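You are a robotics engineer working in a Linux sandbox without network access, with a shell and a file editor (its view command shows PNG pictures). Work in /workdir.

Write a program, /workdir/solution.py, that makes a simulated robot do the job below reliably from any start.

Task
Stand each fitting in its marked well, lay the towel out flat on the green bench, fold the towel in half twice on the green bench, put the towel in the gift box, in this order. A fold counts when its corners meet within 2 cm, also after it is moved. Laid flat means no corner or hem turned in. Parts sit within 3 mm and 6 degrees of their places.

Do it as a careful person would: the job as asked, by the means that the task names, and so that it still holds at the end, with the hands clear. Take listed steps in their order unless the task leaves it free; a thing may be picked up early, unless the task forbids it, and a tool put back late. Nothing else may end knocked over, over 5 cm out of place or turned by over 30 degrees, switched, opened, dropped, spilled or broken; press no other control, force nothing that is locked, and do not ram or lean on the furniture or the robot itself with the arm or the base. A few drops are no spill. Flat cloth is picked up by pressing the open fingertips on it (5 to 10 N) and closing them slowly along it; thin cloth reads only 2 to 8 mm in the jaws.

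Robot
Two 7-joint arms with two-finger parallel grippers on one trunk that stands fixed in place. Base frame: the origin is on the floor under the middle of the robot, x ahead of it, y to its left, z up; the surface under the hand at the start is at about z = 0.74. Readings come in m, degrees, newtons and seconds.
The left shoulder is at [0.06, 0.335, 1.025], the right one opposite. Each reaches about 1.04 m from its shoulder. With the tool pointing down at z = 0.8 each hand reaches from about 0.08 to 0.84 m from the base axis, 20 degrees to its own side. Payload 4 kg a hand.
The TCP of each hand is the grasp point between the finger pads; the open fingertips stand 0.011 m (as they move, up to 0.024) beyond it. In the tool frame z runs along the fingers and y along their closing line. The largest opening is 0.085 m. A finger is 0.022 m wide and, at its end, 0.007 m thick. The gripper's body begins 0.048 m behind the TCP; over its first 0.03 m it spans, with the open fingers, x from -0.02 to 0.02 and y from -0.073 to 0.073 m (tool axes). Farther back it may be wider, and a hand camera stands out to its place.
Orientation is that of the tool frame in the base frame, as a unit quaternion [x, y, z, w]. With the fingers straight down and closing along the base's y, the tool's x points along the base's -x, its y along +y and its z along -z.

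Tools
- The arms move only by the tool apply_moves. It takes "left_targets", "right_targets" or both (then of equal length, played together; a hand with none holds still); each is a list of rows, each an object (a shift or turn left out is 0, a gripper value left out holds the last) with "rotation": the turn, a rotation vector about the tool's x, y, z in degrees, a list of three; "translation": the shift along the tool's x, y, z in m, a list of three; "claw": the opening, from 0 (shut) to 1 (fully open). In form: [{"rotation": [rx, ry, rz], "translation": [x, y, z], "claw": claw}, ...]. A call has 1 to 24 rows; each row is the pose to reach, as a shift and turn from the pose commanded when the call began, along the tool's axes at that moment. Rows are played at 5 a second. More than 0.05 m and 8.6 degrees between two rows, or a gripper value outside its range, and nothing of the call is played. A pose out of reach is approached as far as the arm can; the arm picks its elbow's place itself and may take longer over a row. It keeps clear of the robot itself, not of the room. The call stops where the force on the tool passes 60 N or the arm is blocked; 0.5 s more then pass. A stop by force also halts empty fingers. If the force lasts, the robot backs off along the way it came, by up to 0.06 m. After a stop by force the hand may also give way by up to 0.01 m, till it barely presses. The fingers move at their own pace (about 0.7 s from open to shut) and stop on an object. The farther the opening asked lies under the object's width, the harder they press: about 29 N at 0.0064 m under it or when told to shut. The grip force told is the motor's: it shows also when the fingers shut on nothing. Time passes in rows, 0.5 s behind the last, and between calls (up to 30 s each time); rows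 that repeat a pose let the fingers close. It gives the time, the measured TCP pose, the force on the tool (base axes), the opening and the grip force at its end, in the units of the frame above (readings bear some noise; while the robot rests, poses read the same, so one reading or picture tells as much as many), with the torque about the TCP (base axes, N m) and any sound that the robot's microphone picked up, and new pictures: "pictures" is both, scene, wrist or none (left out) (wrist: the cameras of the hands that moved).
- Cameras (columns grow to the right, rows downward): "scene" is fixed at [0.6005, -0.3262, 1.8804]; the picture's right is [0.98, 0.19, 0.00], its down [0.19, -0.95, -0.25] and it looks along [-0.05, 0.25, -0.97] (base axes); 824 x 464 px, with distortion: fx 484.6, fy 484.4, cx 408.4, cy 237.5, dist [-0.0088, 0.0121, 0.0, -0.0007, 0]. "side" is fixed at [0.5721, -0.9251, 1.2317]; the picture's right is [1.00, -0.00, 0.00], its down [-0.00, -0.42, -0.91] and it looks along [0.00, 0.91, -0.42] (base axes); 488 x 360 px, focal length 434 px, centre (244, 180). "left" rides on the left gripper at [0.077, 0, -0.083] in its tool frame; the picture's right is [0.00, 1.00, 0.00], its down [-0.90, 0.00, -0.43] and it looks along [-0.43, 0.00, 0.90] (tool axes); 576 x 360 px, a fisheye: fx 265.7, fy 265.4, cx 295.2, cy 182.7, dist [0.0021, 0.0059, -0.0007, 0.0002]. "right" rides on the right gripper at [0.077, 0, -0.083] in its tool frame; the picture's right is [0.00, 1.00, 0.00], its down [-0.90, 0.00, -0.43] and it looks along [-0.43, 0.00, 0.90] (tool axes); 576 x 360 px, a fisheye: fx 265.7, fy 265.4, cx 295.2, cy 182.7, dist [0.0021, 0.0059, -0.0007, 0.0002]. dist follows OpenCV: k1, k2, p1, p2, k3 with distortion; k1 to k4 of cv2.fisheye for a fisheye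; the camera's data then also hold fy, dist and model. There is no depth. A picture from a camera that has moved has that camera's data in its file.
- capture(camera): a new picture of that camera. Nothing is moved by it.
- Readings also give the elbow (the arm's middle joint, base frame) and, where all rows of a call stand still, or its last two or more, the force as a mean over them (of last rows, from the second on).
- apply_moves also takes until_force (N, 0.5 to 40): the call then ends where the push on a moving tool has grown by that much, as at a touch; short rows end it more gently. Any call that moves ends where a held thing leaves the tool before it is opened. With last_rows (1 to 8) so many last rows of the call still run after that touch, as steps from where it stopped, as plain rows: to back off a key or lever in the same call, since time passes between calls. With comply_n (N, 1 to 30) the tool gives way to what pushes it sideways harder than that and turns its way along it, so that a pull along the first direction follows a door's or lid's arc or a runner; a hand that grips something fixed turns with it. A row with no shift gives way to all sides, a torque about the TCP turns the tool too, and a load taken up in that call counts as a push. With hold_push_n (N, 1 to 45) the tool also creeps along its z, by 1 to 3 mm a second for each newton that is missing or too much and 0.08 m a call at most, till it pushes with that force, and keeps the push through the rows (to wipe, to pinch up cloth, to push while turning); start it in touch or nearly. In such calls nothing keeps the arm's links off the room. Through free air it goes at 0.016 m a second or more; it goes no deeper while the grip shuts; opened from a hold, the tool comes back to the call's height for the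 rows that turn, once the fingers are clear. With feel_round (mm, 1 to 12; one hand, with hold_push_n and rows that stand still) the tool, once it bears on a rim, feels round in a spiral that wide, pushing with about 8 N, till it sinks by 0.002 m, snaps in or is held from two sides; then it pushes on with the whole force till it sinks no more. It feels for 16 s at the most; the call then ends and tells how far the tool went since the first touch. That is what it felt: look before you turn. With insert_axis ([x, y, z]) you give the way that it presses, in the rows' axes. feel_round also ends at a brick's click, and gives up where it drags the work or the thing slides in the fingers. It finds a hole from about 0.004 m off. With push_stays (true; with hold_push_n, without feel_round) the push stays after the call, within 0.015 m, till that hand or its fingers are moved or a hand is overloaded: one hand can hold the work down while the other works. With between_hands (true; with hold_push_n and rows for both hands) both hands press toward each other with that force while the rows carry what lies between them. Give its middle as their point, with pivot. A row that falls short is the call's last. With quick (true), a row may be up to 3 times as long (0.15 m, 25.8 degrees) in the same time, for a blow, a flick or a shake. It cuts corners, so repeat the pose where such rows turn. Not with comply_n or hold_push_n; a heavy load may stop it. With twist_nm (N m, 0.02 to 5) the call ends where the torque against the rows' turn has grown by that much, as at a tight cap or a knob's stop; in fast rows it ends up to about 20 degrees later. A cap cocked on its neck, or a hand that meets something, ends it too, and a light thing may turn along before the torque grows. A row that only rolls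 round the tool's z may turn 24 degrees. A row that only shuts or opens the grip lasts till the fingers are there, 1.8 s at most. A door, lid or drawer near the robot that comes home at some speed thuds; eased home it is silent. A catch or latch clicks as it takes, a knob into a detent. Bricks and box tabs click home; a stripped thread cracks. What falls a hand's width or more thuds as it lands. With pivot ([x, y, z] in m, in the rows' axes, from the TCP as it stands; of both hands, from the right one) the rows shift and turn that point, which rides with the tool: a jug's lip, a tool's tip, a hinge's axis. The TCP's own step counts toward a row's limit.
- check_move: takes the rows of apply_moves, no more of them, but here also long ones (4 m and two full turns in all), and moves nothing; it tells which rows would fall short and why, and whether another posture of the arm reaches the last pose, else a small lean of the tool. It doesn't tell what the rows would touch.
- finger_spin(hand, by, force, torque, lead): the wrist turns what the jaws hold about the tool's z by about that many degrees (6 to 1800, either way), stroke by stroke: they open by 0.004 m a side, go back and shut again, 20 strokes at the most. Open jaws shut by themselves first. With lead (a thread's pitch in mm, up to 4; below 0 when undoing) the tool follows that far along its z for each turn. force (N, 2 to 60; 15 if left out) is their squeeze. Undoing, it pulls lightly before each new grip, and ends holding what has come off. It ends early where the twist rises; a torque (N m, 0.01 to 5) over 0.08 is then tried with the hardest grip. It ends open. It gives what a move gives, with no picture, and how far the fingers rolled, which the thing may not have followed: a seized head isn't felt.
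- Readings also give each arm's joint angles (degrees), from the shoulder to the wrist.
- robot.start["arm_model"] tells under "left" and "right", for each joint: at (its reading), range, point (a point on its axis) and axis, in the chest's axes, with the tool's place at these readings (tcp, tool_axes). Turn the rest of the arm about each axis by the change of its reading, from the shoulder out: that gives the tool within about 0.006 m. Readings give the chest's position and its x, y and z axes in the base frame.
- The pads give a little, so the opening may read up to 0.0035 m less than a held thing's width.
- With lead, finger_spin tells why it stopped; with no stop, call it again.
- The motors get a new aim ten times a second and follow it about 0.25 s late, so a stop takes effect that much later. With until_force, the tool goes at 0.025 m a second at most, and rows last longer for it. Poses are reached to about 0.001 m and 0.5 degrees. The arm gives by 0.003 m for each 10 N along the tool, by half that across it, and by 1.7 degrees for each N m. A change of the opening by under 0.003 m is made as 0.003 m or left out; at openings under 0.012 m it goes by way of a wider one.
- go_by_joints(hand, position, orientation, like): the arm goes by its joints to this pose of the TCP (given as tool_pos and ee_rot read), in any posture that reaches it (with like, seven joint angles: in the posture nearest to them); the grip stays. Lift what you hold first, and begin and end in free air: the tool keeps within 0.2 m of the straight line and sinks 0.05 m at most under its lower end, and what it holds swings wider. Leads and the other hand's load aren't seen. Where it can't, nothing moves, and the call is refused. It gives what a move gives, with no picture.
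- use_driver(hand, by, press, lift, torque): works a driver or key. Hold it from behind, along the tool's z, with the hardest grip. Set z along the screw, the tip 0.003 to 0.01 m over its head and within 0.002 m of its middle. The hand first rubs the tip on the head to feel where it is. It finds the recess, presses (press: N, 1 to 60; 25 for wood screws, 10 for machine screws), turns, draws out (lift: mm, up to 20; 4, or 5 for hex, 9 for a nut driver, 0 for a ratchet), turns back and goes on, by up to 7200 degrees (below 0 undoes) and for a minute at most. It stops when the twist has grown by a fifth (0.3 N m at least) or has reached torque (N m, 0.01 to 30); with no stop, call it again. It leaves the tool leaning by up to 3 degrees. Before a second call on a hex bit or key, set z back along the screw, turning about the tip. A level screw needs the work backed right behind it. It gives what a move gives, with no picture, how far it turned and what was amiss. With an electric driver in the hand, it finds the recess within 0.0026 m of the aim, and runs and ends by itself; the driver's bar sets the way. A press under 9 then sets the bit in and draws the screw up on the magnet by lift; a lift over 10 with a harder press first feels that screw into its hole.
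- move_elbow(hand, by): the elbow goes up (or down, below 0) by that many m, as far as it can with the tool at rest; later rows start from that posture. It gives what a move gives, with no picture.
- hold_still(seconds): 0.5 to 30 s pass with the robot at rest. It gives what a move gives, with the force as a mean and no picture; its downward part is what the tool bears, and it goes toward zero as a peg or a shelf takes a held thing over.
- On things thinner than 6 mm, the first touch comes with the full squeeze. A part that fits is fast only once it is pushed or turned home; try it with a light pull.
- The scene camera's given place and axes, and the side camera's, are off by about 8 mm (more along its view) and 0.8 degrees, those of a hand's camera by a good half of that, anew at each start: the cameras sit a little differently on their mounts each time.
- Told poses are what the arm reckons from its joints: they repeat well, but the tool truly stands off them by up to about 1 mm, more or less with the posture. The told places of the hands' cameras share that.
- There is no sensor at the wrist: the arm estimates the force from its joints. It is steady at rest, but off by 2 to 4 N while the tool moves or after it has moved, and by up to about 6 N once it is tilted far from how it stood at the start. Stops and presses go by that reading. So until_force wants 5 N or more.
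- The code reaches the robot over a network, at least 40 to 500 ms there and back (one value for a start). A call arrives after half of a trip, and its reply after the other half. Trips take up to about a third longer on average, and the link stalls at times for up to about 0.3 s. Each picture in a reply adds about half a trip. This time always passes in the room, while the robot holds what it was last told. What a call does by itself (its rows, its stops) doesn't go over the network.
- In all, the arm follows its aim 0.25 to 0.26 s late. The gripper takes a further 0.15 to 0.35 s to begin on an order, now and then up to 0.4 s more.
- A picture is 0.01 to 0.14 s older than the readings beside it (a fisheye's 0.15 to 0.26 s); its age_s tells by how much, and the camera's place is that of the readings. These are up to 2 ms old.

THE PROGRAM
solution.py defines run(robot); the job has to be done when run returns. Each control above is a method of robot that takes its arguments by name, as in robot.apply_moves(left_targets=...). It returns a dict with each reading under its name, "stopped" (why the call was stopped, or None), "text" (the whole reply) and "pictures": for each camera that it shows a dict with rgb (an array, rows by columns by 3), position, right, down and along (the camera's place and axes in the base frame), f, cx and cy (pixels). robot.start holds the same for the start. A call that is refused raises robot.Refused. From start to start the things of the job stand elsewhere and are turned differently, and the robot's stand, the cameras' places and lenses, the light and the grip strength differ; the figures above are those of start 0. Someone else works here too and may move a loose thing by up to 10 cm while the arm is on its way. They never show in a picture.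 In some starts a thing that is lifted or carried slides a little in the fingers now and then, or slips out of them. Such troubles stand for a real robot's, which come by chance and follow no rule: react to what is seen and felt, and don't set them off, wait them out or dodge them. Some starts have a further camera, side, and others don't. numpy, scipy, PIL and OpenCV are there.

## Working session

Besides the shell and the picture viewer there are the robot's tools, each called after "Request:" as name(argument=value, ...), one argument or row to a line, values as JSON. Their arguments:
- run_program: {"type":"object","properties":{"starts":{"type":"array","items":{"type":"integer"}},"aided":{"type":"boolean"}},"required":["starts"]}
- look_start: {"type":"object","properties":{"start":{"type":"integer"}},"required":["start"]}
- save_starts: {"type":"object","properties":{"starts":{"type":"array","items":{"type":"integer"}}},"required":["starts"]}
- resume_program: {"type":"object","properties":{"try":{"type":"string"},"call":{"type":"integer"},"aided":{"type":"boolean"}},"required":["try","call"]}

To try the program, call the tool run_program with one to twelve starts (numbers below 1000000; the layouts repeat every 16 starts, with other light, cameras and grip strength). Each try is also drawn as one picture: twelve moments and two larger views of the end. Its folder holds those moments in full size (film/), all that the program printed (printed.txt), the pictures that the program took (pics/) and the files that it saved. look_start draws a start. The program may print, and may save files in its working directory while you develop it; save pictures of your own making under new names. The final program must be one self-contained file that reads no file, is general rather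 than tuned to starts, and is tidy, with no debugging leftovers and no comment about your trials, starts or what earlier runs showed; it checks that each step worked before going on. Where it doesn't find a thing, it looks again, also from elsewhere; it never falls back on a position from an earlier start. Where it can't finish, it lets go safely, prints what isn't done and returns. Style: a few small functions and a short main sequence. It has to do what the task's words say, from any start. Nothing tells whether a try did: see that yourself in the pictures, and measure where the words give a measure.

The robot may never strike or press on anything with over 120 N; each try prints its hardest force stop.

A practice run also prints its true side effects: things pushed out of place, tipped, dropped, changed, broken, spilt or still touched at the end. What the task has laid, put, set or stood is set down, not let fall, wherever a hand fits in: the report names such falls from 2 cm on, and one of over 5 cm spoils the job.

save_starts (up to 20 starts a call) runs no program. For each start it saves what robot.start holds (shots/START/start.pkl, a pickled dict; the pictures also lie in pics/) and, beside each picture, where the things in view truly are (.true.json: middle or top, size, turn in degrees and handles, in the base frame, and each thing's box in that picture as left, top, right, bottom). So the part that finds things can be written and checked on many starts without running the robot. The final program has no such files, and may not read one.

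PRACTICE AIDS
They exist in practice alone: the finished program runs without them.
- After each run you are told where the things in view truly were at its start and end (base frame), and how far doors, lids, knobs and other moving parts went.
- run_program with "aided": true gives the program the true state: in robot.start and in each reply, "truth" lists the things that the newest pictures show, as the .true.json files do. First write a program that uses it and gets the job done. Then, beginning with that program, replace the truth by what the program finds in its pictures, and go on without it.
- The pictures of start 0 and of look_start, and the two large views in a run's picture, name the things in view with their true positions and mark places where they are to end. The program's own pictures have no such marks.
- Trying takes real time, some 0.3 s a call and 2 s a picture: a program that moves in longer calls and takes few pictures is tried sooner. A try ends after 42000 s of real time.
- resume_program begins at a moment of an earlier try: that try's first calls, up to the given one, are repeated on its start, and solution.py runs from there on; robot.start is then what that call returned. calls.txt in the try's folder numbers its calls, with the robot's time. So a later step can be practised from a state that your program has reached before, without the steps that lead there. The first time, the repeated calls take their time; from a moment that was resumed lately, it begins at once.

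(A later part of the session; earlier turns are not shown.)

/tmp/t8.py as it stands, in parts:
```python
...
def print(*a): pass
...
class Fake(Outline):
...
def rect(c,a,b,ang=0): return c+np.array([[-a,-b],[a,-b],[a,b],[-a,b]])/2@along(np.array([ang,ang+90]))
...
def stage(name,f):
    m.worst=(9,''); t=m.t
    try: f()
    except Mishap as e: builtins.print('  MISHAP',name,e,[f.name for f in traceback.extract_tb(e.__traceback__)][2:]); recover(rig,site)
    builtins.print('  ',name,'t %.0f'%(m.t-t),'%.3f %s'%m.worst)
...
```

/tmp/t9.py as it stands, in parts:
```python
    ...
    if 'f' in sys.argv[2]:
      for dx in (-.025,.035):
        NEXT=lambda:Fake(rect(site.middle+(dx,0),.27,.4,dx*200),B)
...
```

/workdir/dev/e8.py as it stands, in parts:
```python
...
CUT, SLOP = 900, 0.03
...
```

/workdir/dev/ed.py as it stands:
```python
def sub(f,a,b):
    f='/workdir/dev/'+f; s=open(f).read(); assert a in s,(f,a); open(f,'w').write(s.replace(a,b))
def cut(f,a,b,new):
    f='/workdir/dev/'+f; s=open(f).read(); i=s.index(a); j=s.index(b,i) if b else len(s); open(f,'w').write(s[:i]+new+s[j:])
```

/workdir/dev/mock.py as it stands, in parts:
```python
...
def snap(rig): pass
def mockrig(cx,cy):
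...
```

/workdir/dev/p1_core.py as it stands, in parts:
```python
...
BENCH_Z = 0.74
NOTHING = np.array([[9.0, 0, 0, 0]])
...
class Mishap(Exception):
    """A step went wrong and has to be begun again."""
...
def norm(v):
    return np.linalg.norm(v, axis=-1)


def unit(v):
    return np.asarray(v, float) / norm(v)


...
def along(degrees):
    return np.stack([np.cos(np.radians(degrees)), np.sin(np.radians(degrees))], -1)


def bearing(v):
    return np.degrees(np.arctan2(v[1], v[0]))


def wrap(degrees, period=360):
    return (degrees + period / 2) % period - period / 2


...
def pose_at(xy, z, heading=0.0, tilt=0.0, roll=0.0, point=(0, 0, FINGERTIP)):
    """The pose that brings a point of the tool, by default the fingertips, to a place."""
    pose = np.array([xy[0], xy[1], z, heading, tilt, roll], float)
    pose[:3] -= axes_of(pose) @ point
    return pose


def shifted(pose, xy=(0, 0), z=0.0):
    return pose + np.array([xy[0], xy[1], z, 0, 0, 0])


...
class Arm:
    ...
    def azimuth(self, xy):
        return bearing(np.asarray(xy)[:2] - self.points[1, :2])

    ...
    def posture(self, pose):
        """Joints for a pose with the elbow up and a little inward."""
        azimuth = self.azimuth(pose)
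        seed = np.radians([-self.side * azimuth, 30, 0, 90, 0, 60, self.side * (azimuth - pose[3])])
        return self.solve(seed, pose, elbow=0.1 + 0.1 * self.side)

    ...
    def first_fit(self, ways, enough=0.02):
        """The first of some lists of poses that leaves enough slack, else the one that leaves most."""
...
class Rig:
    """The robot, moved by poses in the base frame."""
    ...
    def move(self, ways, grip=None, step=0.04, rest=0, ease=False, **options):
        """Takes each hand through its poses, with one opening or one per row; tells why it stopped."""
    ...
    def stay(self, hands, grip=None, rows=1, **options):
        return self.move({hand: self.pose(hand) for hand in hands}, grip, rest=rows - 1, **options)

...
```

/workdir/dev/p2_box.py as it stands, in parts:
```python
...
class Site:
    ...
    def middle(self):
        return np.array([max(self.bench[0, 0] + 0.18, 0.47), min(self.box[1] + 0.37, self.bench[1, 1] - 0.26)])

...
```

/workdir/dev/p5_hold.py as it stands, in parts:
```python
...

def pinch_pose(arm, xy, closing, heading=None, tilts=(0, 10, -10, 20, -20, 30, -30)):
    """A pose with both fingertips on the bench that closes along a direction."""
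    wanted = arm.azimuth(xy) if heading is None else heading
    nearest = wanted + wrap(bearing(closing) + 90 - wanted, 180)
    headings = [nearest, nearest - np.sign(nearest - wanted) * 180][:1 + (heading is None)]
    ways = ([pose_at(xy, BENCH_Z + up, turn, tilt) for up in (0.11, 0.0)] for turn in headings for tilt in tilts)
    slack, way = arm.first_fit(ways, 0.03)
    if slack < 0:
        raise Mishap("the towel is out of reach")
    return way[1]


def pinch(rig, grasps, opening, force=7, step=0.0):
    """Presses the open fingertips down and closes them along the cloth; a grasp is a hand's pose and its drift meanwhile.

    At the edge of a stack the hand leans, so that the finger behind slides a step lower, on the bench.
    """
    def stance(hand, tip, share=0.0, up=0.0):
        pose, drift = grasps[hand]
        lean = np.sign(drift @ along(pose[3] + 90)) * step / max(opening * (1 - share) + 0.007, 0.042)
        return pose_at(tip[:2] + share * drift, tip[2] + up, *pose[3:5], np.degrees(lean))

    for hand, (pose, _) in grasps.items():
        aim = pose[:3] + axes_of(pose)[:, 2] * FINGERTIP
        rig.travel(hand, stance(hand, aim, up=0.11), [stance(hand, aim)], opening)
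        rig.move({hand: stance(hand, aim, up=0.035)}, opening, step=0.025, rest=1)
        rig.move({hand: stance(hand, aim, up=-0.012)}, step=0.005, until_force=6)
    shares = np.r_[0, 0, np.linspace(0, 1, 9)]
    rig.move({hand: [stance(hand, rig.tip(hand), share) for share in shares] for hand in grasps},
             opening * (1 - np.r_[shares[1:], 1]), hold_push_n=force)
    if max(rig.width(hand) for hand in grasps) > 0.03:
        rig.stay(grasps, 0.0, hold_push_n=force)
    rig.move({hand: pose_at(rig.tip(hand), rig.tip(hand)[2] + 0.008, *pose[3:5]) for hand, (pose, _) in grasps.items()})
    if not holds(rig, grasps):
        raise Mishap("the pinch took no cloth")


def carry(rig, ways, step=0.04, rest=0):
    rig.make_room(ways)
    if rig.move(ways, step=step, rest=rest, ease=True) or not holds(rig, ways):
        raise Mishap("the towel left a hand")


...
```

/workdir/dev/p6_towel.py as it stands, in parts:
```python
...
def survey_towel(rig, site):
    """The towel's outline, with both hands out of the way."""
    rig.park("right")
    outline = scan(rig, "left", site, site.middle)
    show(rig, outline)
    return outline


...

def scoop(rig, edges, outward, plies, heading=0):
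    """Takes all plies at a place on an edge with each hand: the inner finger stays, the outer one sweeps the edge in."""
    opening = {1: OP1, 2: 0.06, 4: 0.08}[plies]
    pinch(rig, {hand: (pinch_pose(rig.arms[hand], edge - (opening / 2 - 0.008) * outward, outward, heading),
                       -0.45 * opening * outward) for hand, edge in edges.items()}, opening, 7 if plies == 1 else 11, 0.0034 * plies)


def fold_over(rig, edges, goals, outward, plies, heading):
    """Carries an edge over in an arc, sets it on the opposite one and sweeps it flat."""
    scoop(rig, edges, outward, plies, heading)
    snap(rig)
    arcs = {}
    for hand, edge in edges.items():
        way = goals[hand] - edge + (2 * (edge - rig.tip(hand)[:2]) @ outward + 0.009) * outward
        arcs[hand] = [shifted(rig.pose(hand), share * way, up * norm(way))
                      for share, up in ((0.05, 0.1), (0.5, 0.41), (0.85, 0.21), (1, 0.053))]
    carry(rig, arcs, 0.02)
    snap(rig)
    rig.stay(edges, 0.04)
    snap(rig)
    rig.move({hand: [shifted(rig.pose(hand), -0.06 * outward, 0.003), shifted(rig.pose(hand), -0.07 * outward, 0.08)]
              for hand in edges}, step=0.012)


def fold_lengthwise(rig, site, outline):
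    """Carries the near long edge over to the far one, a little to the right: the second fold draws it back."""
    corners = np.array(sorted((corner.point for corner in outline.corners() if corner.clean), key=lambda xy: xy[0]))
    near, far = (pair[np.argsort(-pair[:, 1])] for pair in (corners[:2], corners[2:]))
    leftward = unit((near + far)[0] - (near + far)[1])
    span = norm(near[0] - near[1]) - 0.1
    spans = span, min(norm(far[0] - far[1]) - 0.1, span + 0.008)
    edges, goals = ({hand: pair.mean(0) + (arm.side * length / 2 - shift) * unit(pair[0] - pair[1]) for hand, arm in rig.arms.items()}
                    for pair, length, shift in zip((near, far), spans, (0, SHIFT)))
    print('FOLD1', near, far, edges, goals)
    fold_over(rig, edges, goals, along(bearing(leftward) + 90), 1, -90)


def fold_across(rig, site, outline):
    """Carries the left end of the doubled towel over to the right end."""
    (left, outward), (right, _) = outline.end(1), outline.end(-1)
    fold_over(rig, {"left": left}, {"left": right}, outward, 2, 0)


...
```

```bash
cd /workdir; cat > /tmp/p.py <<'EOF'
exec(open('/workdir/dev/ed.py').read())
cut('p5_hold.py','def pinch_pose','def pinch(','''def pinch_pose(arm, xy, closing, heading=None, onward=(0, 0)):
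    """A pose with both fingertips on the bench that closes along a direction and leaves room for a shift onward."""
    wanted = arm.azimuth(xy) if heading is None else heading
    nearest = wanted + wrap(bearing(closing) + 90 - wanted, 180)
    headings = [nearest, nearest - np.sign(nearest - wanted) * 180][:1 + (heading is None)]
    stations = (xy, 0.11), (xy, 0.0), (xy + onward, 0.08)
    ways = ([pose_at(place, BENCH_Z + up, turn, tilt) for place, up in stations]
            for turn in headings for tilt in (0, 10, -10, 20, -20, 30, -30, 40, -40))
    slack, way = arm.first_fit(ways, 0.03)
    if slack < 0:
        raise Mishap("the towel is out of reach")
    return way[1]


''')
sub('p6_towel.py','def scoop(rig, edges, outward, plies, heading=0):','def scoop(rig, edges, outward, plies, heading=0, onward=0.0):')
sub('p6_towel.py','outward, outward, heading),','outward, outward, heading, -onward * outward),')
sub('p6_towel.py','    scoop(rig, edges, outward, plies, heading)\n','    scoop(rig, edges, outward, plies, heading, max(norm(goals[hand] - edge) for hand, edge in edges.items()))\n')
EOF
python3 /tmp/p.py; python3 /tmp/t9.py 01234 f 2>&1 | grep -v OUTLINE | grep -v FOLD1 | cut -c1-200 | head -70;  python3 /tmp/t9.py 0 f V 2>&1 | head -30
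```

```text
0.485 0.02
  MISHAP fold1 a move would leave an arm no room ['fold_lengthwise', 'fold_over', 'scoop', 'pinch', 'move']
   fold1 t 15 0.023 pinch<scoop
   fold2 t 23 0.032 pinch<scoop
   box t 54 0.024 travel<look_at
   fold1 t 30 0.016 fold_over<fold_lengthwise
   fold2 t 36 0.032 pinch<scoop
   box t 51 0.025 travel<look_at
   fetch t 33 0.034 travel<pinch
0.485 0.12
   fold1 t 36 0.020 travel<pinch
   fold2 t 32 0.032 pinch<scoop
   box t 56 0.030 travel<look_at
   fold1 t 34 0.013 fold_over<fold_lengthwise
   fold2 t 32 0.022 travel<park
   box t 56 0.029 travel<look_at
   fetch t 37 0.026 lift<release
0.56 0.07
   fold1 t 30 0.014 pinch<scoop
   fold2 t 32 0.032 pinch<scoop
   box t 51 0.045 travel<look_at
   fold1 t 30 0.013 fold_over<fold_lengthwise
   fold2 t 31 0.032 travel<park
   box t 56 0.049 travel<look_at
   fetch t 32 0.060 travel<pinch
0.635 0.02
   fold1 t 30 0.042 pinch<scoop
   fold2 t 28 0.032 pinch<scoop
   box t 50 0.027 travel<look_at
    fold_over<fold_lengthwise -0.003 jump6 ('l', [8, 55, 22, 55, -18, 73, 93]) ('r', [17, 76, 7, 13, -37, 87, -98])
   fold1 t 30 -0.003 fold_over<fold_lengthwise
   fold2 t 31 0.014 travel<park
   box t 47 0.028 travel<look_at
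   fetch t 32 0.052 travel<park
0.635 0.12
   fold1 t 31 0.039 fold_over<fold_lengthwise
   fold2 t 37 0.032 pinch<scoop
   box t 55 0.052 travel<look_at
  MISHAP fold1 the towel is out of reach ['fold_lengthwise', 'fold_over', 'scoop', 'pinch_pose']
   fold1 t 8 0.070 lift<recover
   fold2 t 24 0.032 pinch<scoop
   box t 52 0.053 travel<look_at
   fetch t 32 0.041 lift<release
    mockrig 0.085 jump11 ('l', [6, 3, -10, 104, 2, 50, -3]) ('r', [3, 5, -20, 102, 7, 51, -12])
    mockrig 0.091 jump12 ('l', [10, 3, -11, 104, 12, 50, -26]) ('r', [8, 6, -20, 102, 17, 52, -36])
    travel<park 0.052 jump7 ('l', [-3, -4, 3, 100, 0, 84, 6])
    travel<park 0.164 jump10 ('r', [-12, 0, -6, 103, -1, 68, 6])
0.485 0.02
    travel<look_at 0.079 jump8 ('l', [8, -6, -11, 117, -3, 44, 4])
    travel<look_at 0.077 jump5 ('l', [11, -9, -14, 114, -4, 60, 6])
    travel<pinch 0.030 jump13 ('l', [-4, 12, 12, 134, -23, 36, 129])
    pinch<scoop 0.023 jump5 ('l', [-12, 25, 2, 139, -39, 19, 147])
  MISHAP fold1 a move would leave an arm no room ['fold_lengthwise', 'fold_over', 'scoop', 'pinch', 'move']
    recover<stage 0.023 jump0 ('l', [-12, 25, 2, 139, -39, 19, 147])
    lift<recover 0.029 jump6 ('l', [1, 5, 16, 129, -17, 47, 122])
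    travel<park 0.035 jump10 ('l', [2, -5, 7, 100, 1, 84, 6])
    recover<stage 0.169 jump0 ('r', [-12, 0, -6, 103, -1, 68, 6])
    lift<recover 0.169 jump0 ('r', [-12, 0, -6, 103, -1, 68, 6])
   fold1 t 15 0.023 pinch<scoop
    travel<look_at 0.079 jump8 ('l', [13, -6, -6, 117, -2, 44, 3])
    travel<look_at 0.072 jump5 ('l', [17, -9, -10, 114, -3, 59, 4])
    travel<pinch 0.039 jump5 ('l', [-3, 30, 6, 102, -12, 49, 13])
    pinch<scoop 0.039 jump3 ('l', [-4, 37, 4, 106, -14, 38, 16])
    pinch<scoop 0.039 jump1 ('l', [-5, 41, 3, 107, -15, 33, 17])
    pinch<scoop 0.032 jump1 ('l', [-6, 42, 0, 107, -17, 33, 18])
    pinch<scoop 0.073 jump7 ('l', [7, 40, 10, 107, -11, 34, 7])
    fold_over<fold_across 0.088 jump2 ('l', [39, 48, 12, 84, -11, 49, -27])
    fold_over<fold_across 0.140 jump0 ('l', [39, 48, 12, 84, -12, 49, -27])
    fold_over<fold_across 0.140 jump0 ('l', [39, 48, 12, 84, -12, 49, -27])
    fold_over<fold_across 0.110 jump2 ('l', [45, 47, 13, 69, -11, 65, -34])
   fold2 t 23 0.032 pinch<scoop
    travel<look_at 0.058 jump9 ('l', [41, -7, 18, 117, 4, 44, -3])
    travel<look_at 0.044 jump5 ('l', [45, -9, 14, 115, 3, 59, -2])
```

```bash
cd /workdir; cat > /tmp/t10.py <<'EOF'
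import sys; sys.argv=['x']
__name__='x'
exec(open('/tmp/t8.py').read())
m,rig,site=mockrig(.485,.02)
a=rig.arms['left']; builtins.print(np.degrees(a.limits).T.round())
for y in (.32,.42):
 for x in (.24,.28,.31,.34):
  o=[]
  for h in (-90,90):
    for t in (0,10,20,30,-10,-20,-30):
        p=pose_at((x,y),BENCH_Z-.012,h,t); q=a.posture(p); o.append('%4.0f'%(1000*a.slack(q,NOTHING)))
  builtins.print('L',x,y,*o, np.degrees(a.posture(pose_at((x,y),BENCH_Z-.012,-90,0))).round())
a=rig.arms['right']
for y in (.02,.125):
 for x in (.24,.3,.62,.66,.70,.74):
  o=[]
  for h in (-90,90):
    for t in (0,10,20,30,-10,-20,-30):
        p=pose_at((x,y),BENCH_Z+.0,h,t); q=a.posture(p); o.append('%5.0f'%(1000*a.slack(q,NOTHING)))
  builtins.print('R',x,y,*o)
EOF
python3 /tmp/t10.py
```

```text
[[-175. -126. -175.    2. -175. -117. -175.]
 [ 175.  126.  175.  145.  175.  117.  175.]]
L 0.24 0.32 -252 -201 -155 -121  -37  -19    5  -46 -368  -91  -16  -43  -28  -70 [  11.   35.   11.  157. -149.   13.  238.]
L 0.28 0.32  -86  -83  -77  -73   -8    6   27  -16   -8    6   19  -13   -9  -61 [  11.   34.   11.  149. -108.    7.  196.]
L 0.31 0.32    6   -5  -30  -61   12   25   45    6   12   25   44    8   -9  -61 [ 11.  34.  11. 144. -64.   7. 152.]
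L 0.34 0.32   27   30   -9  -61   33   45   63   27   33   45   63   29   -9  -61 [ 10.  35.  11. 138. -40.  10. 128.]
L 0.24 0.42 -310 -104 -109 -161  -45  -47  -37  -52  -45 -259 -225  -70 -109 -161 [ -18.   34.   11.  153. -134.    9.  252.]
L 0.28 0.42  -75  -53 -109 -161  -15  -17   -8  -52  -31 -142 -117  -70 -109 -161 [-14.  34.  11. 146. -80.   6. 194.]
L 0.31 0.42    5  -53 -109 -161    8    5   12  -52  -31  -40  -51  -70 -109 -161 [-11.  34.  11. 141. -49.   9. 159.]
L 0.34 0.42    5  -53 -109 -161   28   27   33  -52  -31   -9    4  -71 -109 -161 [ -9.  35.  11. 136. -34.  12. 142.]
R 0.24 0.02    90    56    40    33    75    40    10   113    75    40   -38   154   164   141
R 0.3 0.02   119    79    61    52   101    69    43   137   101    69    11   174   153   130
R 0.62 0.02    76    49     5 -1000    92    92    92    76    92    92    92    49     8 -1000
R 0.66 0.02    47    10 -1000 -1000    52    52    52    47    52    52    52    10 -1000 -1000
R 0.7 0.02    -3 -1000 -1000 -1000    12    12    12    -3    12    12    12 -1000 -1000 -1000
R 0.74 0.02 -1000 -1000 -1000 -1000 -1000   -27   -28 -1000 -1000   -27   -28 -1000 -1000 -1000
R 0.24 0.125    67    47    38    35   120   106    71   167   146   106    41   143   116    86
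R 0.3 0.125    92    68    57    54   148   130    97   156   169   130    97   132   104    73
R 0.62 0.125    15 -1000 -1000 -1000    56    80    92    15    56    80    92 -1000 -1000 -1000
R 0.66 0.125 -1000 -1000 -1000 -1000    18    52    52 -1000    19    52    52 -1000 -1000 -1000
R 0.7 0.125 -1000 -1000 -1000 -1000 -1000    11    12 -1000 -1000    11    12 -1000 -1000 -1000
R 0.74 0.125 -1000 -1000 -1000 -1000 -1000 -1000 -1000 -1000 -1000 -1000 -1000 -1000 -1000 -1000
```

```bash
cd /workdir; cat > /tmp/p.py <<'EOF'
exec(open('/workdir/dev/ed.py').read())
cut('p6_towel.py','def fold_lengthwise','def fold_across','''def fold_lengthwise(rig, site, outline):
    """Carries one long edge over to the other, a little to the right: the second fold draws it back."""
    away = 1 if outline.middle[0] < 0.48 else -1
    corners = np.array(sorted((corner.point for corner in outline.corners() if corner.clean), key=lambda xy: away * xy[0]))
    moved, lying = (pair[np.argsort(-pair[:, 1])] for pair in (corners[:2], corners[2:]))
    leftward = unit((moved + lying)[0] - (moved + lying)[1])
    span = norm(moved[0] - moved[1]) - 0.1
    spans = span, min(norm(lying[0] - lying[1]) - 0.1, span + 0.008)
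    edges, goals = ({hand: pair.mean(0) + (arm.side * length / 2 - shift) * unit(pair[0] - pair[1]) for hand, arm in rig.arms.items()}
                    for pair, length, shift in zip((moved, lying), spans, (0, SHIFT)))
    print('FOLD1', moved, lying, edges, goals)
    fold_over(rig, edges, goals, along(bearing(leftward) + 90 * away), 1, -90)


''')
sub('p6_towel.py','max(norm(goals[hand] - edge) for hand, edge in edges.items()))','max(norm(goals[hand] - edge) for hand, edge in edges.items()) + 0.04)')
EOF
python3 /tmp/p.py; sed -i 's/for dx in (-.025,.035):/for dx in (-.025,0,.015,.035):/' /tmp/t9.py; python3 /tmp/t9.py 01234 f 2>&1 | grep -v OUTLINE | grep -v FOLD1 | grep -v "fold2 t\|box t" | cut -c1-200 | head -70; cat /tmp/b1.py | head -40
```

```text
0.485 0.02
  MISHAP fold1 a move would leave an arm no room ['fold_lengthwise', 'fold_over', 'scoop', 'pinch', 'move']
   fold1 t 15 0.023 pinch<scoop
   fold1 t 32 0.017 pinch<scoop
   fold1 t 30 0.042 fold_over<fold_lengthwise
    travel<pinch -0.003 jump18 ('r', [32, 72, 4, 13, -6, 99, -114])
   fold1 t 38 -0.003 travel<pinch
   fetch t 33 0.034 travel<pinch
0.485 0.12
   fold1 t 34 0.025 pinch<scoop
   fold1 t 34 0.029 pinch<scoop
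   fold1 t 36 0.011 travel<pinch
    travel<pinch -0.008 jump14 ('r', [30, 75, 1, 10, -21, 91, -113])
    pinch<scoop 0.003 jump6 ('r', [30, 76, 1, 22, -21, 79, -109])
   fold1 t 42 -0.008 travel<pinch
   fetch t 37 0.026 lift<release
0.56 0.07
   fold1 t 30 0.014 pinch<scoop
   fold1 t 33 0.020 pinch<scoop
  MISHAP fold1 a move would leave an arm no room ['fold_lengthwise', 'fold_over', 'scoop', 'pinch', 'travel', 'move']
   fold1 t 32 0.096 travel<look_at
    travel<pinch -0.007 jump17 ('r', [31, 73, 3, 11, -14, 96, -114])
    pinch<scoop 0.007 jump7 ('r', [31, 74, 3, 23, -13, 83, -111])
   fold1 t 36 -0.007 travel<pinch
   fetch t 32 0.061 travel<look_at
0.635 0.02
   fold1 t 30 0.041 fold_over<fold_lengthwise
   fold1 t 30 0.025 travel<pinch
   fold1 t 30 0.028 travel<pinch
    travel<pinch -0.001 jump11 ('r', [21, 73, 1, 14, -21, 92, -104])
   fold1 t 38 -0.001 travel<pinch
   fetch t 32 0.052 travel<park
0.635 0.12
   fold1 t 31 0.047 travel<pinch
   fold1 t 33 0.038 travel<pinch
   fold1 t 34 0.034 travel<pinch
    travel<pinch -0.011 jump7 ('r', [21, 80, -4, 9, -36, 86, -102])
    pinch<scoop -0.002 jump4 ('r', [21, 83, -4, 15, -37, 78, -96])
    pinch<scoop 0.001 jump0 ('r', [21, 86, -4, 15, -37, 77, -94])
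    pinch<scoop -0.001 jump3 ('l', [-5, 57, 11, 68, -10, 60, 100]) ('r', [20, 80, -5, 27, -37, 71, -90])
   fold1 t 41 -0.011 travel<pinch
   fetch t 35 0.041 lift<release
exec(open('/workdir/dev/mock.py').read())
NAMES='u2 u3 elbow f1 f2 f3 wrist tcp fin fin b1 b2 b3 cam'.split()
def explain(rig,ways):
    J={h:rig.joints(h) for h in HANDS}; worst=(9,)
    for k,poses in enumerate([(),*rig.tracks(ways,.04).swapaxes(0,1)]):
        J.update({h:rig.arms[h].solve(J[h],p) for h,p in zip(ways,poses)})
        if any(q is None for q in J.values()): return 'unreachable',k,[np.round(p,2) for p in poses]
        for h in ways:
            a=rig.arms[h]; own=a.balls(J[h]); oth=rig.arms[OTHER[h]].balls(J[OTHER[h]])
            ap=norm(own[:,None,:3]-oth[:,:3])-own[:,3:]-oth[:,3]; i,j=np.unravel_index(ap.argmin(),ap.shape)
            w=(a.walls-own[:,:2]-own[:,3:]).min(1); z=own[:7,2]-BENCH_Z-.11
            for c in ((ap.min(),h,NAMES[i],NAMES[j]),(w.min(),h,'wall',NAMES[w.argmin()]),(z.min(),h,'low',NAMES[z.argmin()])):
                if c[0]<worst[0]: worst=(round(c[0],3),*c[1:],k,np.degrees(J[h]).round().astype(int).tolist())
    return worst
old=Rig.move
def mv(s,ways,*a,**k):
    builtins.print('     ',s.robot.who(),explain(s,ways)); return old(s,ways,*a,**k)
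def at(st,n):
    S=pickle.load(open(f'/workdir/runs/011_start{st}/fit.pkl','rb')); log=dict(pickle.load(open(f'/workdir/runs/011_start{st}/log.pkl','rb')))
    Rig.move=old; b=S['bench']; m,rig,site=mockrig(b[1,0]-.3,b[1,1]-.465); L=log[n]
    for h in HANDS: m.q[h]=np.radians(L[h+'_joint angles']); m.w[h]=L[h+'_width']; rig.heading[h]=0
    rig.note(m.reply()); Rig.move=mv; builtins.print(st,n,[(rig.tip(h).round(2).tolist(),np.round(L[h+'_joint angles']).astype(int).tolist()) for h in HANDS]); return m,rig,site
WH=90
def go(f):
    try: f()
    except Mishap as e: builtins.print('      MISHAP',e)
if __name__=='__main__':
  for st,n in ((2,164),(4,227),(4,495),(12,173),(13,242)):
    m,rig,site=at(st,n); lo=min(HANDS,key=lambda h:rig.tip(h)[2]); go(lambda:hand_over(rig,site,lo,norm(rig.tip('left')-rig.tip('right'))))
  for st,n in ((4,451),(5,465),(6,211),(13,201)):
    m,rig,site=at(st,n); p=rig.pose('left'); l=p[:3]+axes_of(p)[:,2]*.008
    W={"left":[facing(rig.arms["left"],l-(0,0,d),.1) for d in (.03,.15)]}; rig.make_room(W); go(lambda:rig.move(W))
  for st,n in ((6,422),(7,218),(11,135)):
    m,rig,site=at(st,n); go(lambda:hang(rig,site,'left'))
```

```bash
cd /workdir; cat > /tmp/t10.py <<'EOF'
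import sys; sys.argv=['x']
__name__='x'
exec(open('/tmp/t8.py').read())
src=open('/tmp/b1.py').read(); exec(src[src.index('NAMES'):src.index('def at')])
CUT=1e9; SLOP=.03; OP1=.04; SHIFT=.008
Fake.middle=property(lambda s:s.grid.xy[s.mask].mean(0)); Fake.hem=lambda s,*a:1; Fake.hidden=property(lambda s:np.zeros(len(s.line),bool))
m,rig,site=mockrig(.485,.02); B=m.bench; dx=-.025
NEXT=lambda:Fake(rect(site.middle+(dx,0),.27,.4,dx*200),B)
o=survey_towel(rig,site); Rig.move=mv
stage('fold1',lambda:fold_lengthwise(rig,site,o))
EOF
python3 /tmp/t10.py
```

```text
      travel<pinch (np.float64(0.03), 'left', 'wall', 'wrist', 10, [-4, 12, 12, 134, -23, 36, 129])
      pinch<scoop (np.float64(0.03), 'left', 'wall', 'wrist', 0, [-4, 12, 12, 134, -23, 36, 129])
      pinch<scoop (np.float64(-0.008), 'left', 'wall', 'elbow', 2, [-23, 36, -12, 140, -49, 5, 157])
  MISHAP fold1 a move would leave an arm no room ['fold_lengthwise', 'fold_over', 'scoop', 'pinch', 'mv', 'move']
      recover<stage (np.float64(0.031), 'left', 'wall', 'wrist', 1, [-12, 25, 2, 139, -39, 19, 147])
      lift<recover (np.float64(0.031), 'left', 'wall', 'wrist', 4, [2, 5, 17, 129, -17, 47, 122])
      travel<park (np.float64(0.031), 'left', 'wall', 'wrist', 0, [1, 5, 16, 129, -17, 47, 122])
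      recover<stage (np.float64(0.269), 'right', 'wall', 'cam', 1, [-12, 0, -6, 103, -1, 68, 6])
      lift<recover (np.float64(0.269), 'right', 'wall', 'cam', 1, [-12, 0, -6, 103, -1, 68, 6])
   fold1 t 12 0.023 mv<pinch
```

```bash
cd /workdir; cat > /tmp/p.py <<'EOF'
exec(open('/workdir/dev/ed.py').read())
cut('p5_hold.py','def pinch_pose','def pinch(','''def pinch_pose(arm, xy, closing, heading=None, onward=np.zeros(6)):
    """A pose with both fingertips on the bench that closes along a direction and leaves room for a move onward."""
    wanted = arm.azimuth(xy) if heading is None else heading
    nearest = wanted + wrap(bearing(closing) + 90 - wanted, 180)
    headings = [nearest, nearest - np.sign(nearest - wanted) * 180][:1 + (heading is None)]
    poses = (pose_at(xy, BENCH_Z, turn, tilt) for turn in headings for tilt in (0, 10, -10, 20, -20, 30, -30))
    slack, way = arm.first_fit(([shifted(pose, z=0.11), pose, pose + onward] for pose in poses), 0.03)
    if slack < 0:
        raise Mishap("the towel is out of reach")
    return way[1]


''')
cut('p6_towel.py','def scoop','def fold_across','''def scoop(rig, edges, outward, plies, heading=0, onward=np.zeros(6)):
    """Takes all plies at a place on an edge with each hand: the inner finger stays, the outer one sweeps the edge in."""
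    opening = {1: OP1, 2: 0.06, 4: 0.08}[plies]
    poses = {hand: pinch_pose(rig.arms[hand], edge - (opening / 2 - 0.008) * outward, outward, heading, onward)
             for hand, edge in edges.items()}
    pinch(rig, {hand: (pose, -0.45 * opening * outward) for hand, pose in poses.items()},
          opening, 7 if plies == 1 else 11, 0.0034 * plies)


def fold_over(rig, edges, goals, outward, plies, heading, lean=0):
    """Carries an edge over in an arc, sets it on the opposite one and sweeps it flat; a lean gives more reach."""
    reach = max(norm(goals[hand] - edge) for hand, edge in edges.items()) + 0.03
    scoop(rig, edges, outward, plies, heading, np.r_[-reach * outward, 0.07, 0, 0, lean])
    snap(rig)
    arcs = {}
    for hand, edge in edges.items():
        tip, pose = rig.tip(hand), rig.pose(hand)
        way = goals[hand] - edge + (2 * (edge - tip[:2]) @ outward + 0.009) * outward
        arcs[hand] = [pose_at(tip[:2] + share * way, tip[2] + up * norm(way), *pose[3:5], share * lean)
                      for share, up in ((0.05, 0.1), (0.5, 0.41), (0.85, 0.21), (1, 0.053))]
    carry(rig, arcs, 0.02)
    snap(rig)
    rig.stay(edges, 0.04)
    snap(rig)
    rig.move({hand: [shifted(rig.pose(hand), -0.06 * outward, up) for up in (0.003, 0.07)] for hand in edges}, step=0.012)


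def fold_lengthwise(rig, site, outline):
    """Carries the near long edge over to the far one, a little to the right: the second fold draws it back."""
    corners = np.array(sorted((corner.point for corner in outline.corners() if corner.clean), key=lambda xy: xy[0]))
    near, far = (pair[np.argsort(-pair[:, 1])] for pair in (corners[:2], corners[2:]))
    leftward = unit((near + far)[0] - (near + far)[1])
    span = norm(near[0] - near[1]) - 0.1
    spans = span, min(norm(far[0] - far[1]) - 0.1, span + 0.008)
    edges, goals = ({hand: pair.mean(0) + (arm.side * length / 2 - shift) * unit(pair[0] - pair[1]) for hand, arm in rig.arms.items()}
                    for pair, length, shift in zip((near, far), spans, (0, SHIFT)))
    print('FOLD1', near, far, edges, goals)
    fold_over(rig, edges, goals, along(bearing(leftward) + 90), 1, -90, 15)


''')
sub('p2_box.py','+ 0.18, 0.47)','+ 0.18, 0.49)')
EOF
python3 /tmp/p.py; python3 /tmp/t9.py 01234 f 2>&1 | grep -v OUTLINE | grep -v FOLD1 | grep -v "fold2 t\|box t" | cut -c1-200 | head -70
```

```text
0.485 0.02
   fold1 t 32 0.024 pinch<scoop
   fold1 t 29 0.031 pinch<scoop
   fold1 t 29 0.037 pinch<scoop
   fold1 t 29 0.030 fold_over<fold_lengthwise
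   fetch t 33 0.034 travel<pinch
0.485 0.12
   fold1 t 36 0.032 travel<pinch
   fold1 t 33 0.043 pinch<scoop
   fold1 t 33 0.046 pinch<scoop
   fold1 t 33 0.029 fold_over<fold_lengthwise
   fetch t 36 0.036 lift<release
0.56 0.07
   fold1 t 33 0.027 pinch<scoop
   fold1 t 32 0.034 pinch<scoop
   fold1 t 32 0.039 pinch<scoop
   fold1 t 32 0.044 pinch<scoop
   fetch t 33 0.057 lay<fetch_towel
0.635 0.02
   fold1 t 30 0.042 pinch<scoop
   fold1 t 29 0.049 pinch<scoop
   fold1 t 29 0.055 pinch<scoop
   fold1 t 29 0.063 pinch<scoop
   fetch t 35 0.052 travel<park
0.635 0.12
   fold1 t 30 0.054 pinch<scoop
   fold1 t 33 0.059 pinch<scoop
   fold1 t 37 0.033 travel<pinch
   fold1 t 37 0.012 travel<pinch
   fetch t 32 0.041 lift<release
```

```bash
cd /workdir; cat dev/sm.sh; for s in 16 17 18 19 20 21 22 24 27 30 31; do d=runs/015_start$s; echo "== $s"; awk '/STATE fit/{f=1} f' $d/log.txt | awk '/^[0-9]+ [0-9]+s/{t=$2} /OUTLINE/{printf "%s A%s ", t, $3} /^SPAN/{printf "S%.2f ", $2} /^EDGE /{printf "E%s(%.2f) ", substr($2,1,1), $3} /^TIP/{printf "tip "} /^CORNER/{printf "c "} /MISHAP/{printf "[%s %s %s] ", $3,$4,$5} /STATE flat/{print "FLAT"; exit}' | sed 's/([0-9]*) / /g'; echo; done
```

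```text
#!/bin/bash
for d in "$@"; do echo -n "== ${d##*start}: "; grep -E 'MISHAP|SPAN|OUTLINE|STATE|TIP|CORNER|REFUSED|held thing left' $d/log.txt | awk '{ if ($1=="OUTLINE") printf "%s ", substr($3,2,3); else if ($1=="SPAN") printf "S%.2f ", $2; else if ($1=="MISHAP") printf "[%s] ", substr($0,8); else if ($1=="STATE") printf "<%s %s> ", $2,$3; else if (index($0,"held thing")) printf "{slip %s %s} ",$1,$3; else printf "%s ", substr($1,1,1)} END {print ""}'; done
== 16
301s A0.193 tip S0.26 S0.22 S0.24 S0.27 497s A0.311 tip S0.28 S0.35 602s A0.552 c c EF(0.26) 660s A0.825 c tip EF(0.28) 719s A0.836 c tip EF(0.28) 779s A0.831 c c ET(0.25) 835s A0.894 c c EF(0.31) 891s A0.981 FLAT

== 17
218s A0.187 tip S0.19 S0.22 S0.36 S0.38 402s A0.466 c tip EF(0.29) 459s A0.900 c c ET(0.31) 515s A0.985 FLAT

== 18
261s A0.191 tip S0.22 S0.41 438s A0.595 c tip EF(0.29) 519s A0.828 c c ET(0.30) 588s A0.978 FLAT

== 19
329s A0.183 tip S0.21 S0.24 S0.42 492s A0.545 tip S0.31 S0.34 S0.38 653s A0.575 c tip EF(0.32) 718s A0.964 FLAT

== 20
220s A0.196 tip S0.17 S0.30 S0.36 432s A0.372 tip S0.35 S0.38 596s A0.472 tip c EF(0.30) 663s A0.858 tip c EF(0.30) 732s A0.838 tip c EF(0.29) 804s A0.856 c c EF(0.27) 874s A0.922 c c EF(0.30) 948s A0.972 
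== 21
211s A0.222 tip S0.45 294s A0.453 tip S0.40 S0.38 428s A0.566 c tip EF(0.32) 497s A0.588 tip S0.31 S0.43 656s A0.318 tip S0.41 743s A0.429 tip c [pinch took no] 793s A0.423 tip S0.43 880s A0.516 tip S0.39 S0.38 1009s A0.563 
== 22
375s A0.199 tip S0.28 S0.41 500s A0.369 tip S0.43 582s A0.582 c c EF(0.31) 645s A0.984 FLAT

== 24
230s A0.218 tip S0.44 300s A0.421 c c EF(0.27) 363s A0.586 tip S0.43 444s A0.389 tip S0.43 524s A0.365 tip S0.43 600s A0.406 tip S0.43 678s A0.543 c c EF(0.31) [towel left a] 738s A0.972 FLAT

== 27
216s A0.220 tip S0.44 290s A0.532 tip S0.44 369s A0.580 c c EF(0.28) 435s A0.906 c c [pinch took no] 480s A0.940 FLAT

== 30
241s A0.200 tip S0.15 S0.29 S0.39 422s A0.403 tip S0.33 [hanging corner wasn't] 559s A0.275 tip S0.31 S0.36 665s A0.573 c c EF(0.25) 728s A0.908 c c ET(0.31) 788s A0.964 FLAT

== 31
220s A0.197 tip S0.23 S0.40 S0.34 S0.37 415s A0.511 c tip EF(0.33) 471s A0.720 tip S0.42 541s A0.587 tip c EF(0.30) 604s A0.656 tip [hanging corner wasn't] 696s A0.178 tip S0.25 S0.39 S0.39 860s A0.492 tip S0.43 941s A0.579 
```

```bash
cd /workdir; cat /tmp/c1.py; cat dev/off.py; ls runs/015_start21/v | head -100 | tr '\n' ' '
```

```text
exec(open('/workdir/dev/off.py').read())
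ims=[]
for d in sys.argv[1:]:
    L=open(d+'/log.txt').read().splitlines(); last=[]; S=pickle.load(open(d+'/fit.pkl','rb')); b=S['bench']; st=int(d.split('start')[-1])
    g=Grid((b[0,0],b[1,1]-.6),(b[0,0]+.52,b[1,1]),.0024)
    for l in L:
        if 'PIC' in l and 'look' in l: last.append(int(l.split()[0]))
        if l.startswith('OUTLINE area') and .38<float(l.split()[2])<.9 and not 'flat' in ''.join(x for x in L[:L.index(l)] if x.startswith('STATE')):
            V=[load(glob.glob(d+'/v/%03d_*t.png'%n)[0],S['fix']['left']) for n in last[-2:]]; o=Outline(V,b)
            im=up(V[0].colours(g.xy,CLOTH_Z)*1.15); cv2.putText(im,'%d:%d'%(st,last[-1]),(3,14),0,.5,(255,255,255),1)
            px=lambda p:tuple(int(x) for x in (np.array(im.shape[:2])-1-(p-g.low)/g.cell)[::-1])
            for c in o.corners(): cv2.circle(im,px(c.point),4,(0,160,0) if c.clean else (0,0,255),1)
            for a,c in itertools.combinations(o.corners(),2):
                line=c.point-a.point
                if .33<norm(line)<.425 and abs(line[1])>.24:
                    h=o.hem(a.point,c.point); cv2.putText(im,'%d'%(h*100),px(a.point+line*.5),0,.5,(255,0,0),2 if h>.7 else 1); cv2.line(im,px(a.point+line*.25),px(a.point+line*.4),(255,0,0),1)
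            ims.append(im)
cols=7; h,w=np.min([i.shape[:2] for i in ims],0); M=np.zeros((h*((len(ims)+cols-1)//cols),w*cols,3),np.uint8)
for k,i in enumerate(ims): M[k//cols*h:k//cols*h+h,k%cols*w:k%cols*w+w]=i[:h,:w]
cv2.imwrite('/tmp/o.png',M)
import json, glob, pickle, sys, os, time
for f in sorted(glob.glob('/workdir/dev/p[0-9]_*.py')): exec(compile(open(f).read(), f, 'exec'))
np.set_printoptions(precision=4, suppress=True, linewidth=200)
def load(f, fix=np.zeros(6)):
    p = json.load(open(f[:-4] + '.json')); p['rgb'] = cv2.imread(f)[:, :, ::-1].copy(); p['position'] = np.array(p['position'])
    Rc = np.array([p['right'], p['down'], p['along']]).T
    s, c = np.sin(np.radians(25.45)), np.cos(np.radians(25.45))
    M = np.array([[0, 1, 0], [-c, 0, -s], [-s, 0, c]]).T
    R = Rc @ M.T; a = Rotation.from_matrix(R * [1, -1, -1]).as_euler('ZYX', degrees=True)
    return View('left' if 'left' in f else 'right', p, np.r_[p['position'] - R @ CAMERA, a[0], -a[1], a[2]], fix)
def truth(st):
    T = {}
    for c in ('scene', 'left', 'right', 'side'):
        try: ts = json.load(open(f'/workdir/shots/{st%16}/pics/000_{c}.true.json'))['things']
        except FileNotFoundError: continue
        for t in ts:
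            k = t['name'] + ('_top' if 'top' in t else ''); p = tuple(t.get('centre', t.get('top'))[:2])
            if p not in T.setdefault(k, []): T[k].append(p)
    return {k: np.array(v) for k, v in T.items()}
def up(img): return np.ascontiguousarray(np.clip(img, 0, 255).astype(np.uint8)[::-1, ::-1, ::-1])
003_left.json 003_left.png 004_right.json 004_right.png 006_right.json 006_right.png 009_left.json 009_left.png 012_left.json 012_left.png 016_right.json 016_right.png 018_right.json 018_right.png 021_right.json 021_right.png 023_right.json 023_right.png 026_right.json 026_right.png 033_right.json 033_right.png 042_right.json 042_right.png 044_right.json 044_right.png 051_right.json 051_right.png 059_right.json 059_right.png 061_right.json 061_right.png 068_right.json 068_right.png 076_right.json 076_right.png 078_right.json 078_right.png 085_right.json 085_right.png 092_scene.json 092_scene.png 093_side.json 093_side.png 096_left.json 096_left.png 098_left.json 098_left.png 108_right.json 108_right.png 110_right.json 110_right.png 112_right.json 112_right.png 114_right.json 114_right.png 116_scene.json 116_scene.png 117_side.json 117_side.png 121_scene.json 121_scene.png 122_side.json 122_side.png 124_scene.json 124_scene.png 125_side.json 125_side.png 131_left.json 131_left.png 133_left.json 133_left.png 143_right.json 143_right.png 145_right.json 145_right.png 147_right.json 147_right.png 149_right.json 149_right.png 151_scene.json 151_scene.png 152_side.json 152_side.png 155_scene.json 155_scene.png 156_side.json 156_side.png 166_left.json 166_left.png 168_left.json 168_left.png 170_left.json 170_left.png 172_left.json 172_left.png 174_scene.json 174_scene.png 175_side.json 175_side.png 
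```

```bash
cd /workdir; sed -i 's/if l.startswith(.OUTLINE area.) and .38<float(l.split()\[2\])<.9/if l.startswith("OUTLINE area") and .3<float(l.split()[2])<.975/; s/^cols=7/cols=8/' /tmp/c1.py; python3 /tmp/c1.py runs/015_start{16,20,21,24,31}; python3 -c "
import cv2; print(cv2.imread('/tmp/o.png').shape)"
```

```text
(1085, 2000, 3)
```

View /tmp/o.png

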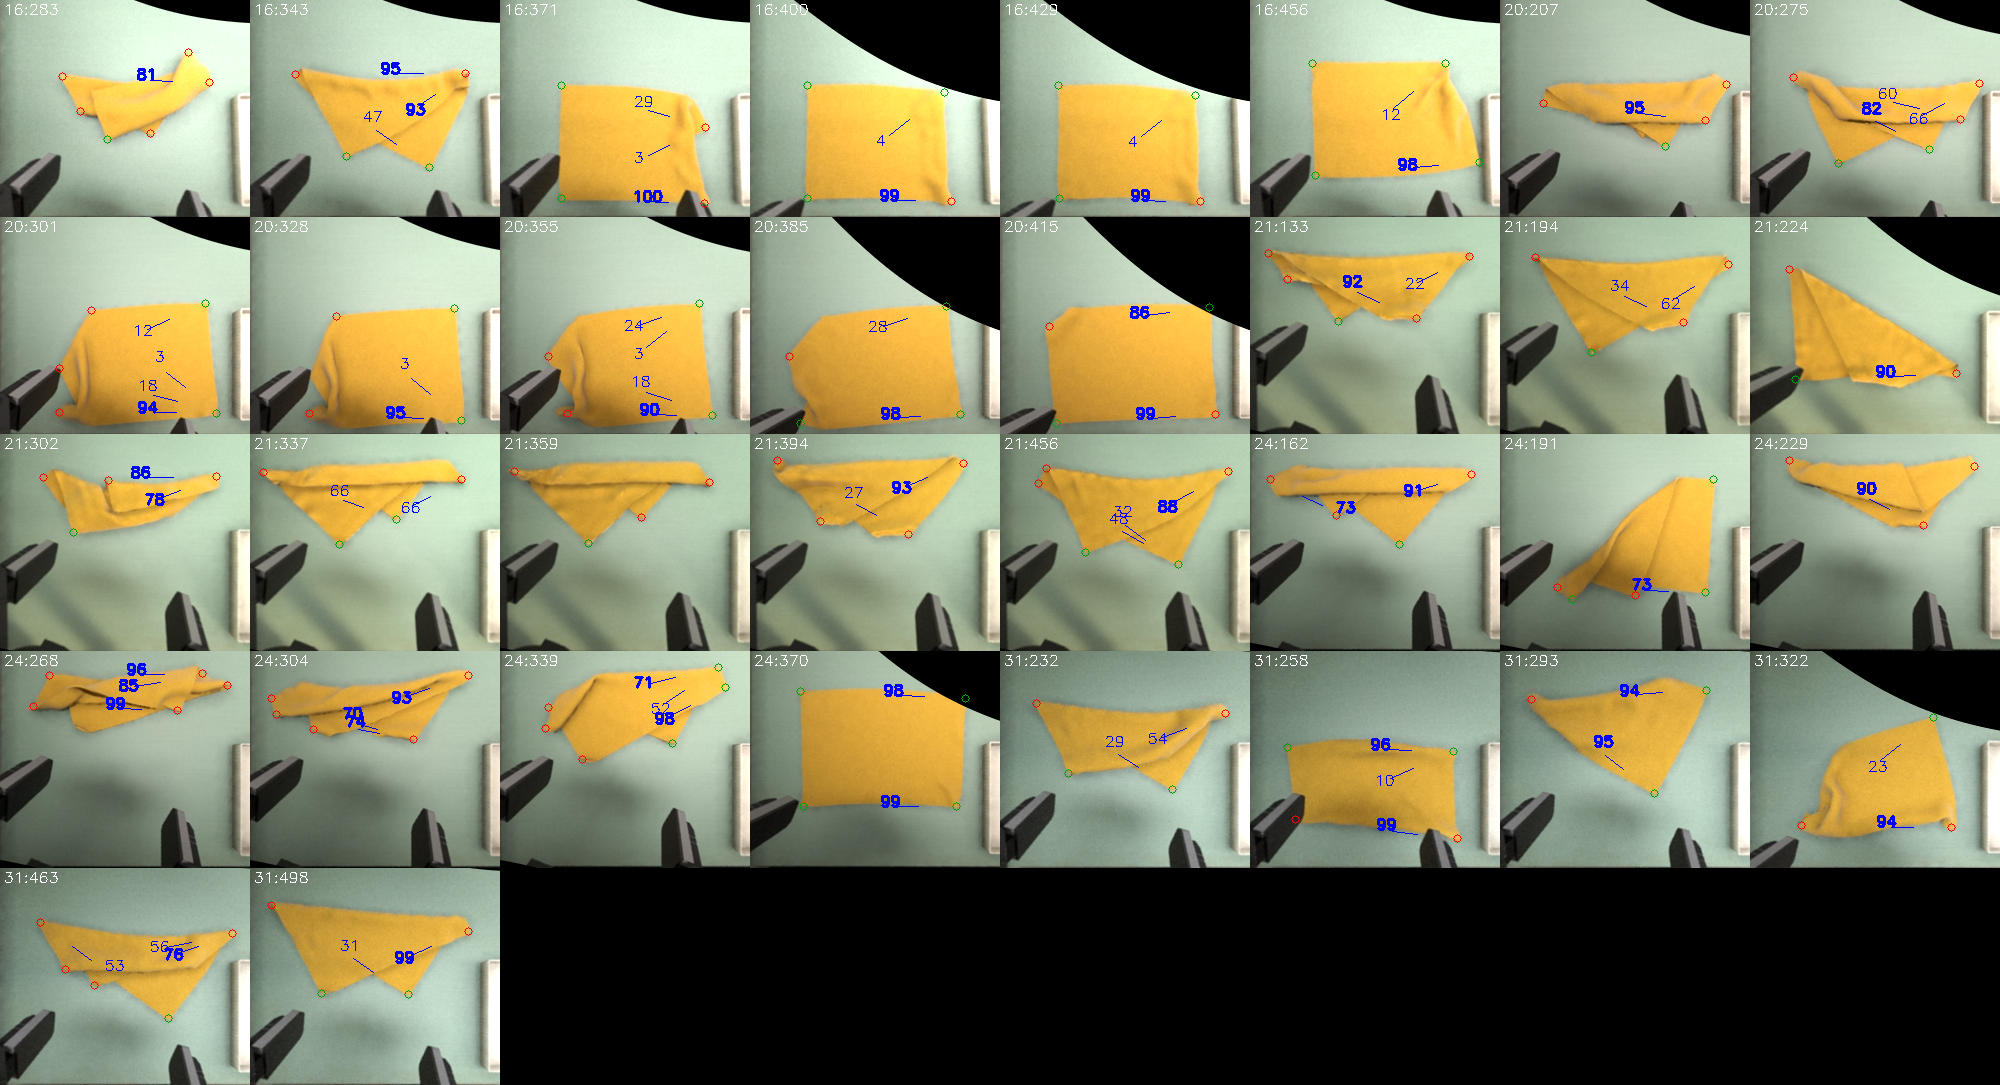

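```bash
cd /workdir; grep -n -i "taut\|stretch\|comply\|quick" dev/*.py dev/*.txt | cut -c1-220 | head -20; grep -n "carry<lay" runs/015_start20/log.txt | tail -12 | cut -c1-200;  grep -n "carry<lay" runs/015_start21/log.txt | tail -12 | cut -c1-200
```

```text
538:312 702s(49) carry<lay L 0.6939 0.3260 1.0624 h-76 t2 r10 w8.0 F-1,0,-1 R 0.6887 0.0177 1.0594 h10 t28 r10 w2.7 F-1,-1,-0  
540:313 703s(9) carry<lay L 0.6937 0.3260 1.0621 h-76 t2 r10 w8.0 F-1,0,-1 R 0.6884 0.0178 1.0593 h10 t28 r10 w2.7 F-1,-1,-0  
546:316 710s(39) carry<lay L 0.3381 0.3259 0.7758 h-76 t-2 r-10 w8.0 F-2,0,1 R 0.3344 0.0223 0.7754 h10 t-0 r0 w2.7 F1,1,2  
587:339 771s(63) carry<lay L 0.6931 0.3209 1.0629 h-74 t3 r10 w5.3 F-2,0,0 R 0.6883 0.0223 1.0600 h8 t28 r11 w4.5 F-0,0,-0  
589:340 772s(15) carry<lay L 0.6930 0.3210 1.0627 h-74 t3 r10 w5.3 F-1,0,0 R 0.6884 0.0224 1.0598 h8 t28 r11 w4.5 F0,0,-1  
595:343 780s(59) carry<lay L 0.3404 0.3212 0.7742 h-74 t-3 r-9 w5.3 F-1,1,-2 R 0.3338 0.0288 0.7761 h7 t-0 r-0 w4.5 F3,-1,-1  
637:366 836s(47) carry<lay L 0.6947 0.3183 1.0622 h-28 t9 r4 w6.5 F-1,-4,-1 R 0.6886 0.0266 1.0600 h4 t27 r13 w4.5 F-2,4,-1  
639:367 837s(13) carry<lay L 0.6946 0.3183 1.0625 h-28 t9 r4 w6.5 F-2,-4,-0 R 0.6882 0.0262 1.0596 h4 t27 r13 w4.5 F-1,4,-1  
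645:370 844s(52) carry<lay L 0.3399 0.3220 0.7747 h-28 t-9 r-4 w6.7 F-1,-7,-0 R 0.3373 0.0316 0.7769 h4 t0 r1 w4.5 F1,7,-2  
692:396 906s(74) carry<lay L 0.6939 0.3325 1.0621 h-20 t9 r3 w4.0 F-3,-3,0 R 0.6881 0.0107 1.0593 h4 t27 r13 w4.0 F0,2,-2  
694:397 907s(8) carry<lay L 0.6935 0.3327 1.0622 h-20 t9 r3 w4.0 F-3,-3,0 R 0.6877 0.0112 1.0589 h4 t27 r13 w4.0 F0,3,-2  
700:400 915s(60) carry<lay L 0.3398 0.3366 0.7745 h-21 t-9 r-3 w4.0 F-0,-5,-1 R 0.3359 0.0170 0.7753 h4 t0 r1 w4.5 F2,5,-2  
325:206 463s(9) carry<lay L 0.6831 0.3342 1.0573 h-4 t40 r3 w7.2 F2,1,1 R 0.6882 0.0078 1.0602 h61 t25 r-16 w5.6 F2,1,-0  
331:209 470s(37) carry<lay L 0.3394 0.3352 0.7771 h-4 t-10 r-0 w7.2 F1,-1,0 R 0.3362 0.0170 0.7772 h61 t-0 r0 w5.6 F2,1,-0  
333:210 471s(7) carry<lay L 0.3387 0.3354 0.7754 h-4 t-10 r-0 w7.2 F2,-1,1 R 0.3349 0.0172 0.7752 h61 t-0 r0 w5.6 F1,3,-0  
489:289 632s(41) carry<lay L 0.2655 0.3557 1.0428 h-90 t0 r0 w4.0 F2,-1,1 R 0.2664 -0.0284 1.0424 h90 t0 r-0 w1.9 F1,1,1  
491:290 634s(7) carry<lay L 0.2656 0.3556 1.0428 h-90 t0 r0 w4.0 F2,-1,0 R 0.2665 -0.0286 1.0425 h90 t0 r-0 w1.9 F1,0,1  
497:293 640s(45) carry<lay L 0.5992 0.3567 0.7872 h-90 t-0 r-0 w4.0 F1,-0,0 R 0.5991 -0.0289 0.7870 h90 t-0 r0 w1.9 F1,2,0  
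554:324 716s(67) carry<lay L 0.2665 0.3566 1.0433 h-90 t0 r-0 w6.4 F3,-2,-0 R 0.2673 -0.0267 1.0428 h90 t-0 r-0 w5.6 F1,3,0  
560:327 723s(53) carry<lay L 0.6002 0.3566 0.7889 h-90 t0 r0 w6.4 F0,-1,0 R 0.6001 -0.0270 0.7879 h90 t0 r0 w5.6 F0,3,-1  
657:381 854s(44) carry<lay L 0.2664 0.3572 1.0427 h-90 t0 r-0 w5.6 F0,-0,-0 R 0.2672 -0.0282 1.0421 h90 t-0 r-0 w2.9 F2,3,0  
663:384 860s(57) carry<lay L 0.6005 0.3564 0.7887 h-90 t-0 r-0 w5.6 F-0,0,2 R 0.5989 -0.0264 0.7867 h90 t0 r0 w2.9 F1,1,-0  
781:444 986s(60) carry<lay L 0.2660 0.3524 1.0433 h-90 t-0 r0 w2.9 F1,-1,-1 R 0.2661 -0.0231 1.0426 h90 t0 r-0 w4.0 F1,1,1  
787:447 993s(48) carry<lay L 0.5998 0.3502 0.7874 h-90 t0 r-0 w2.9 F0,1,1 R 0.5993 -0.0240 0.7870 h90 t-0 r0 w4.0 F0,0,1  
```

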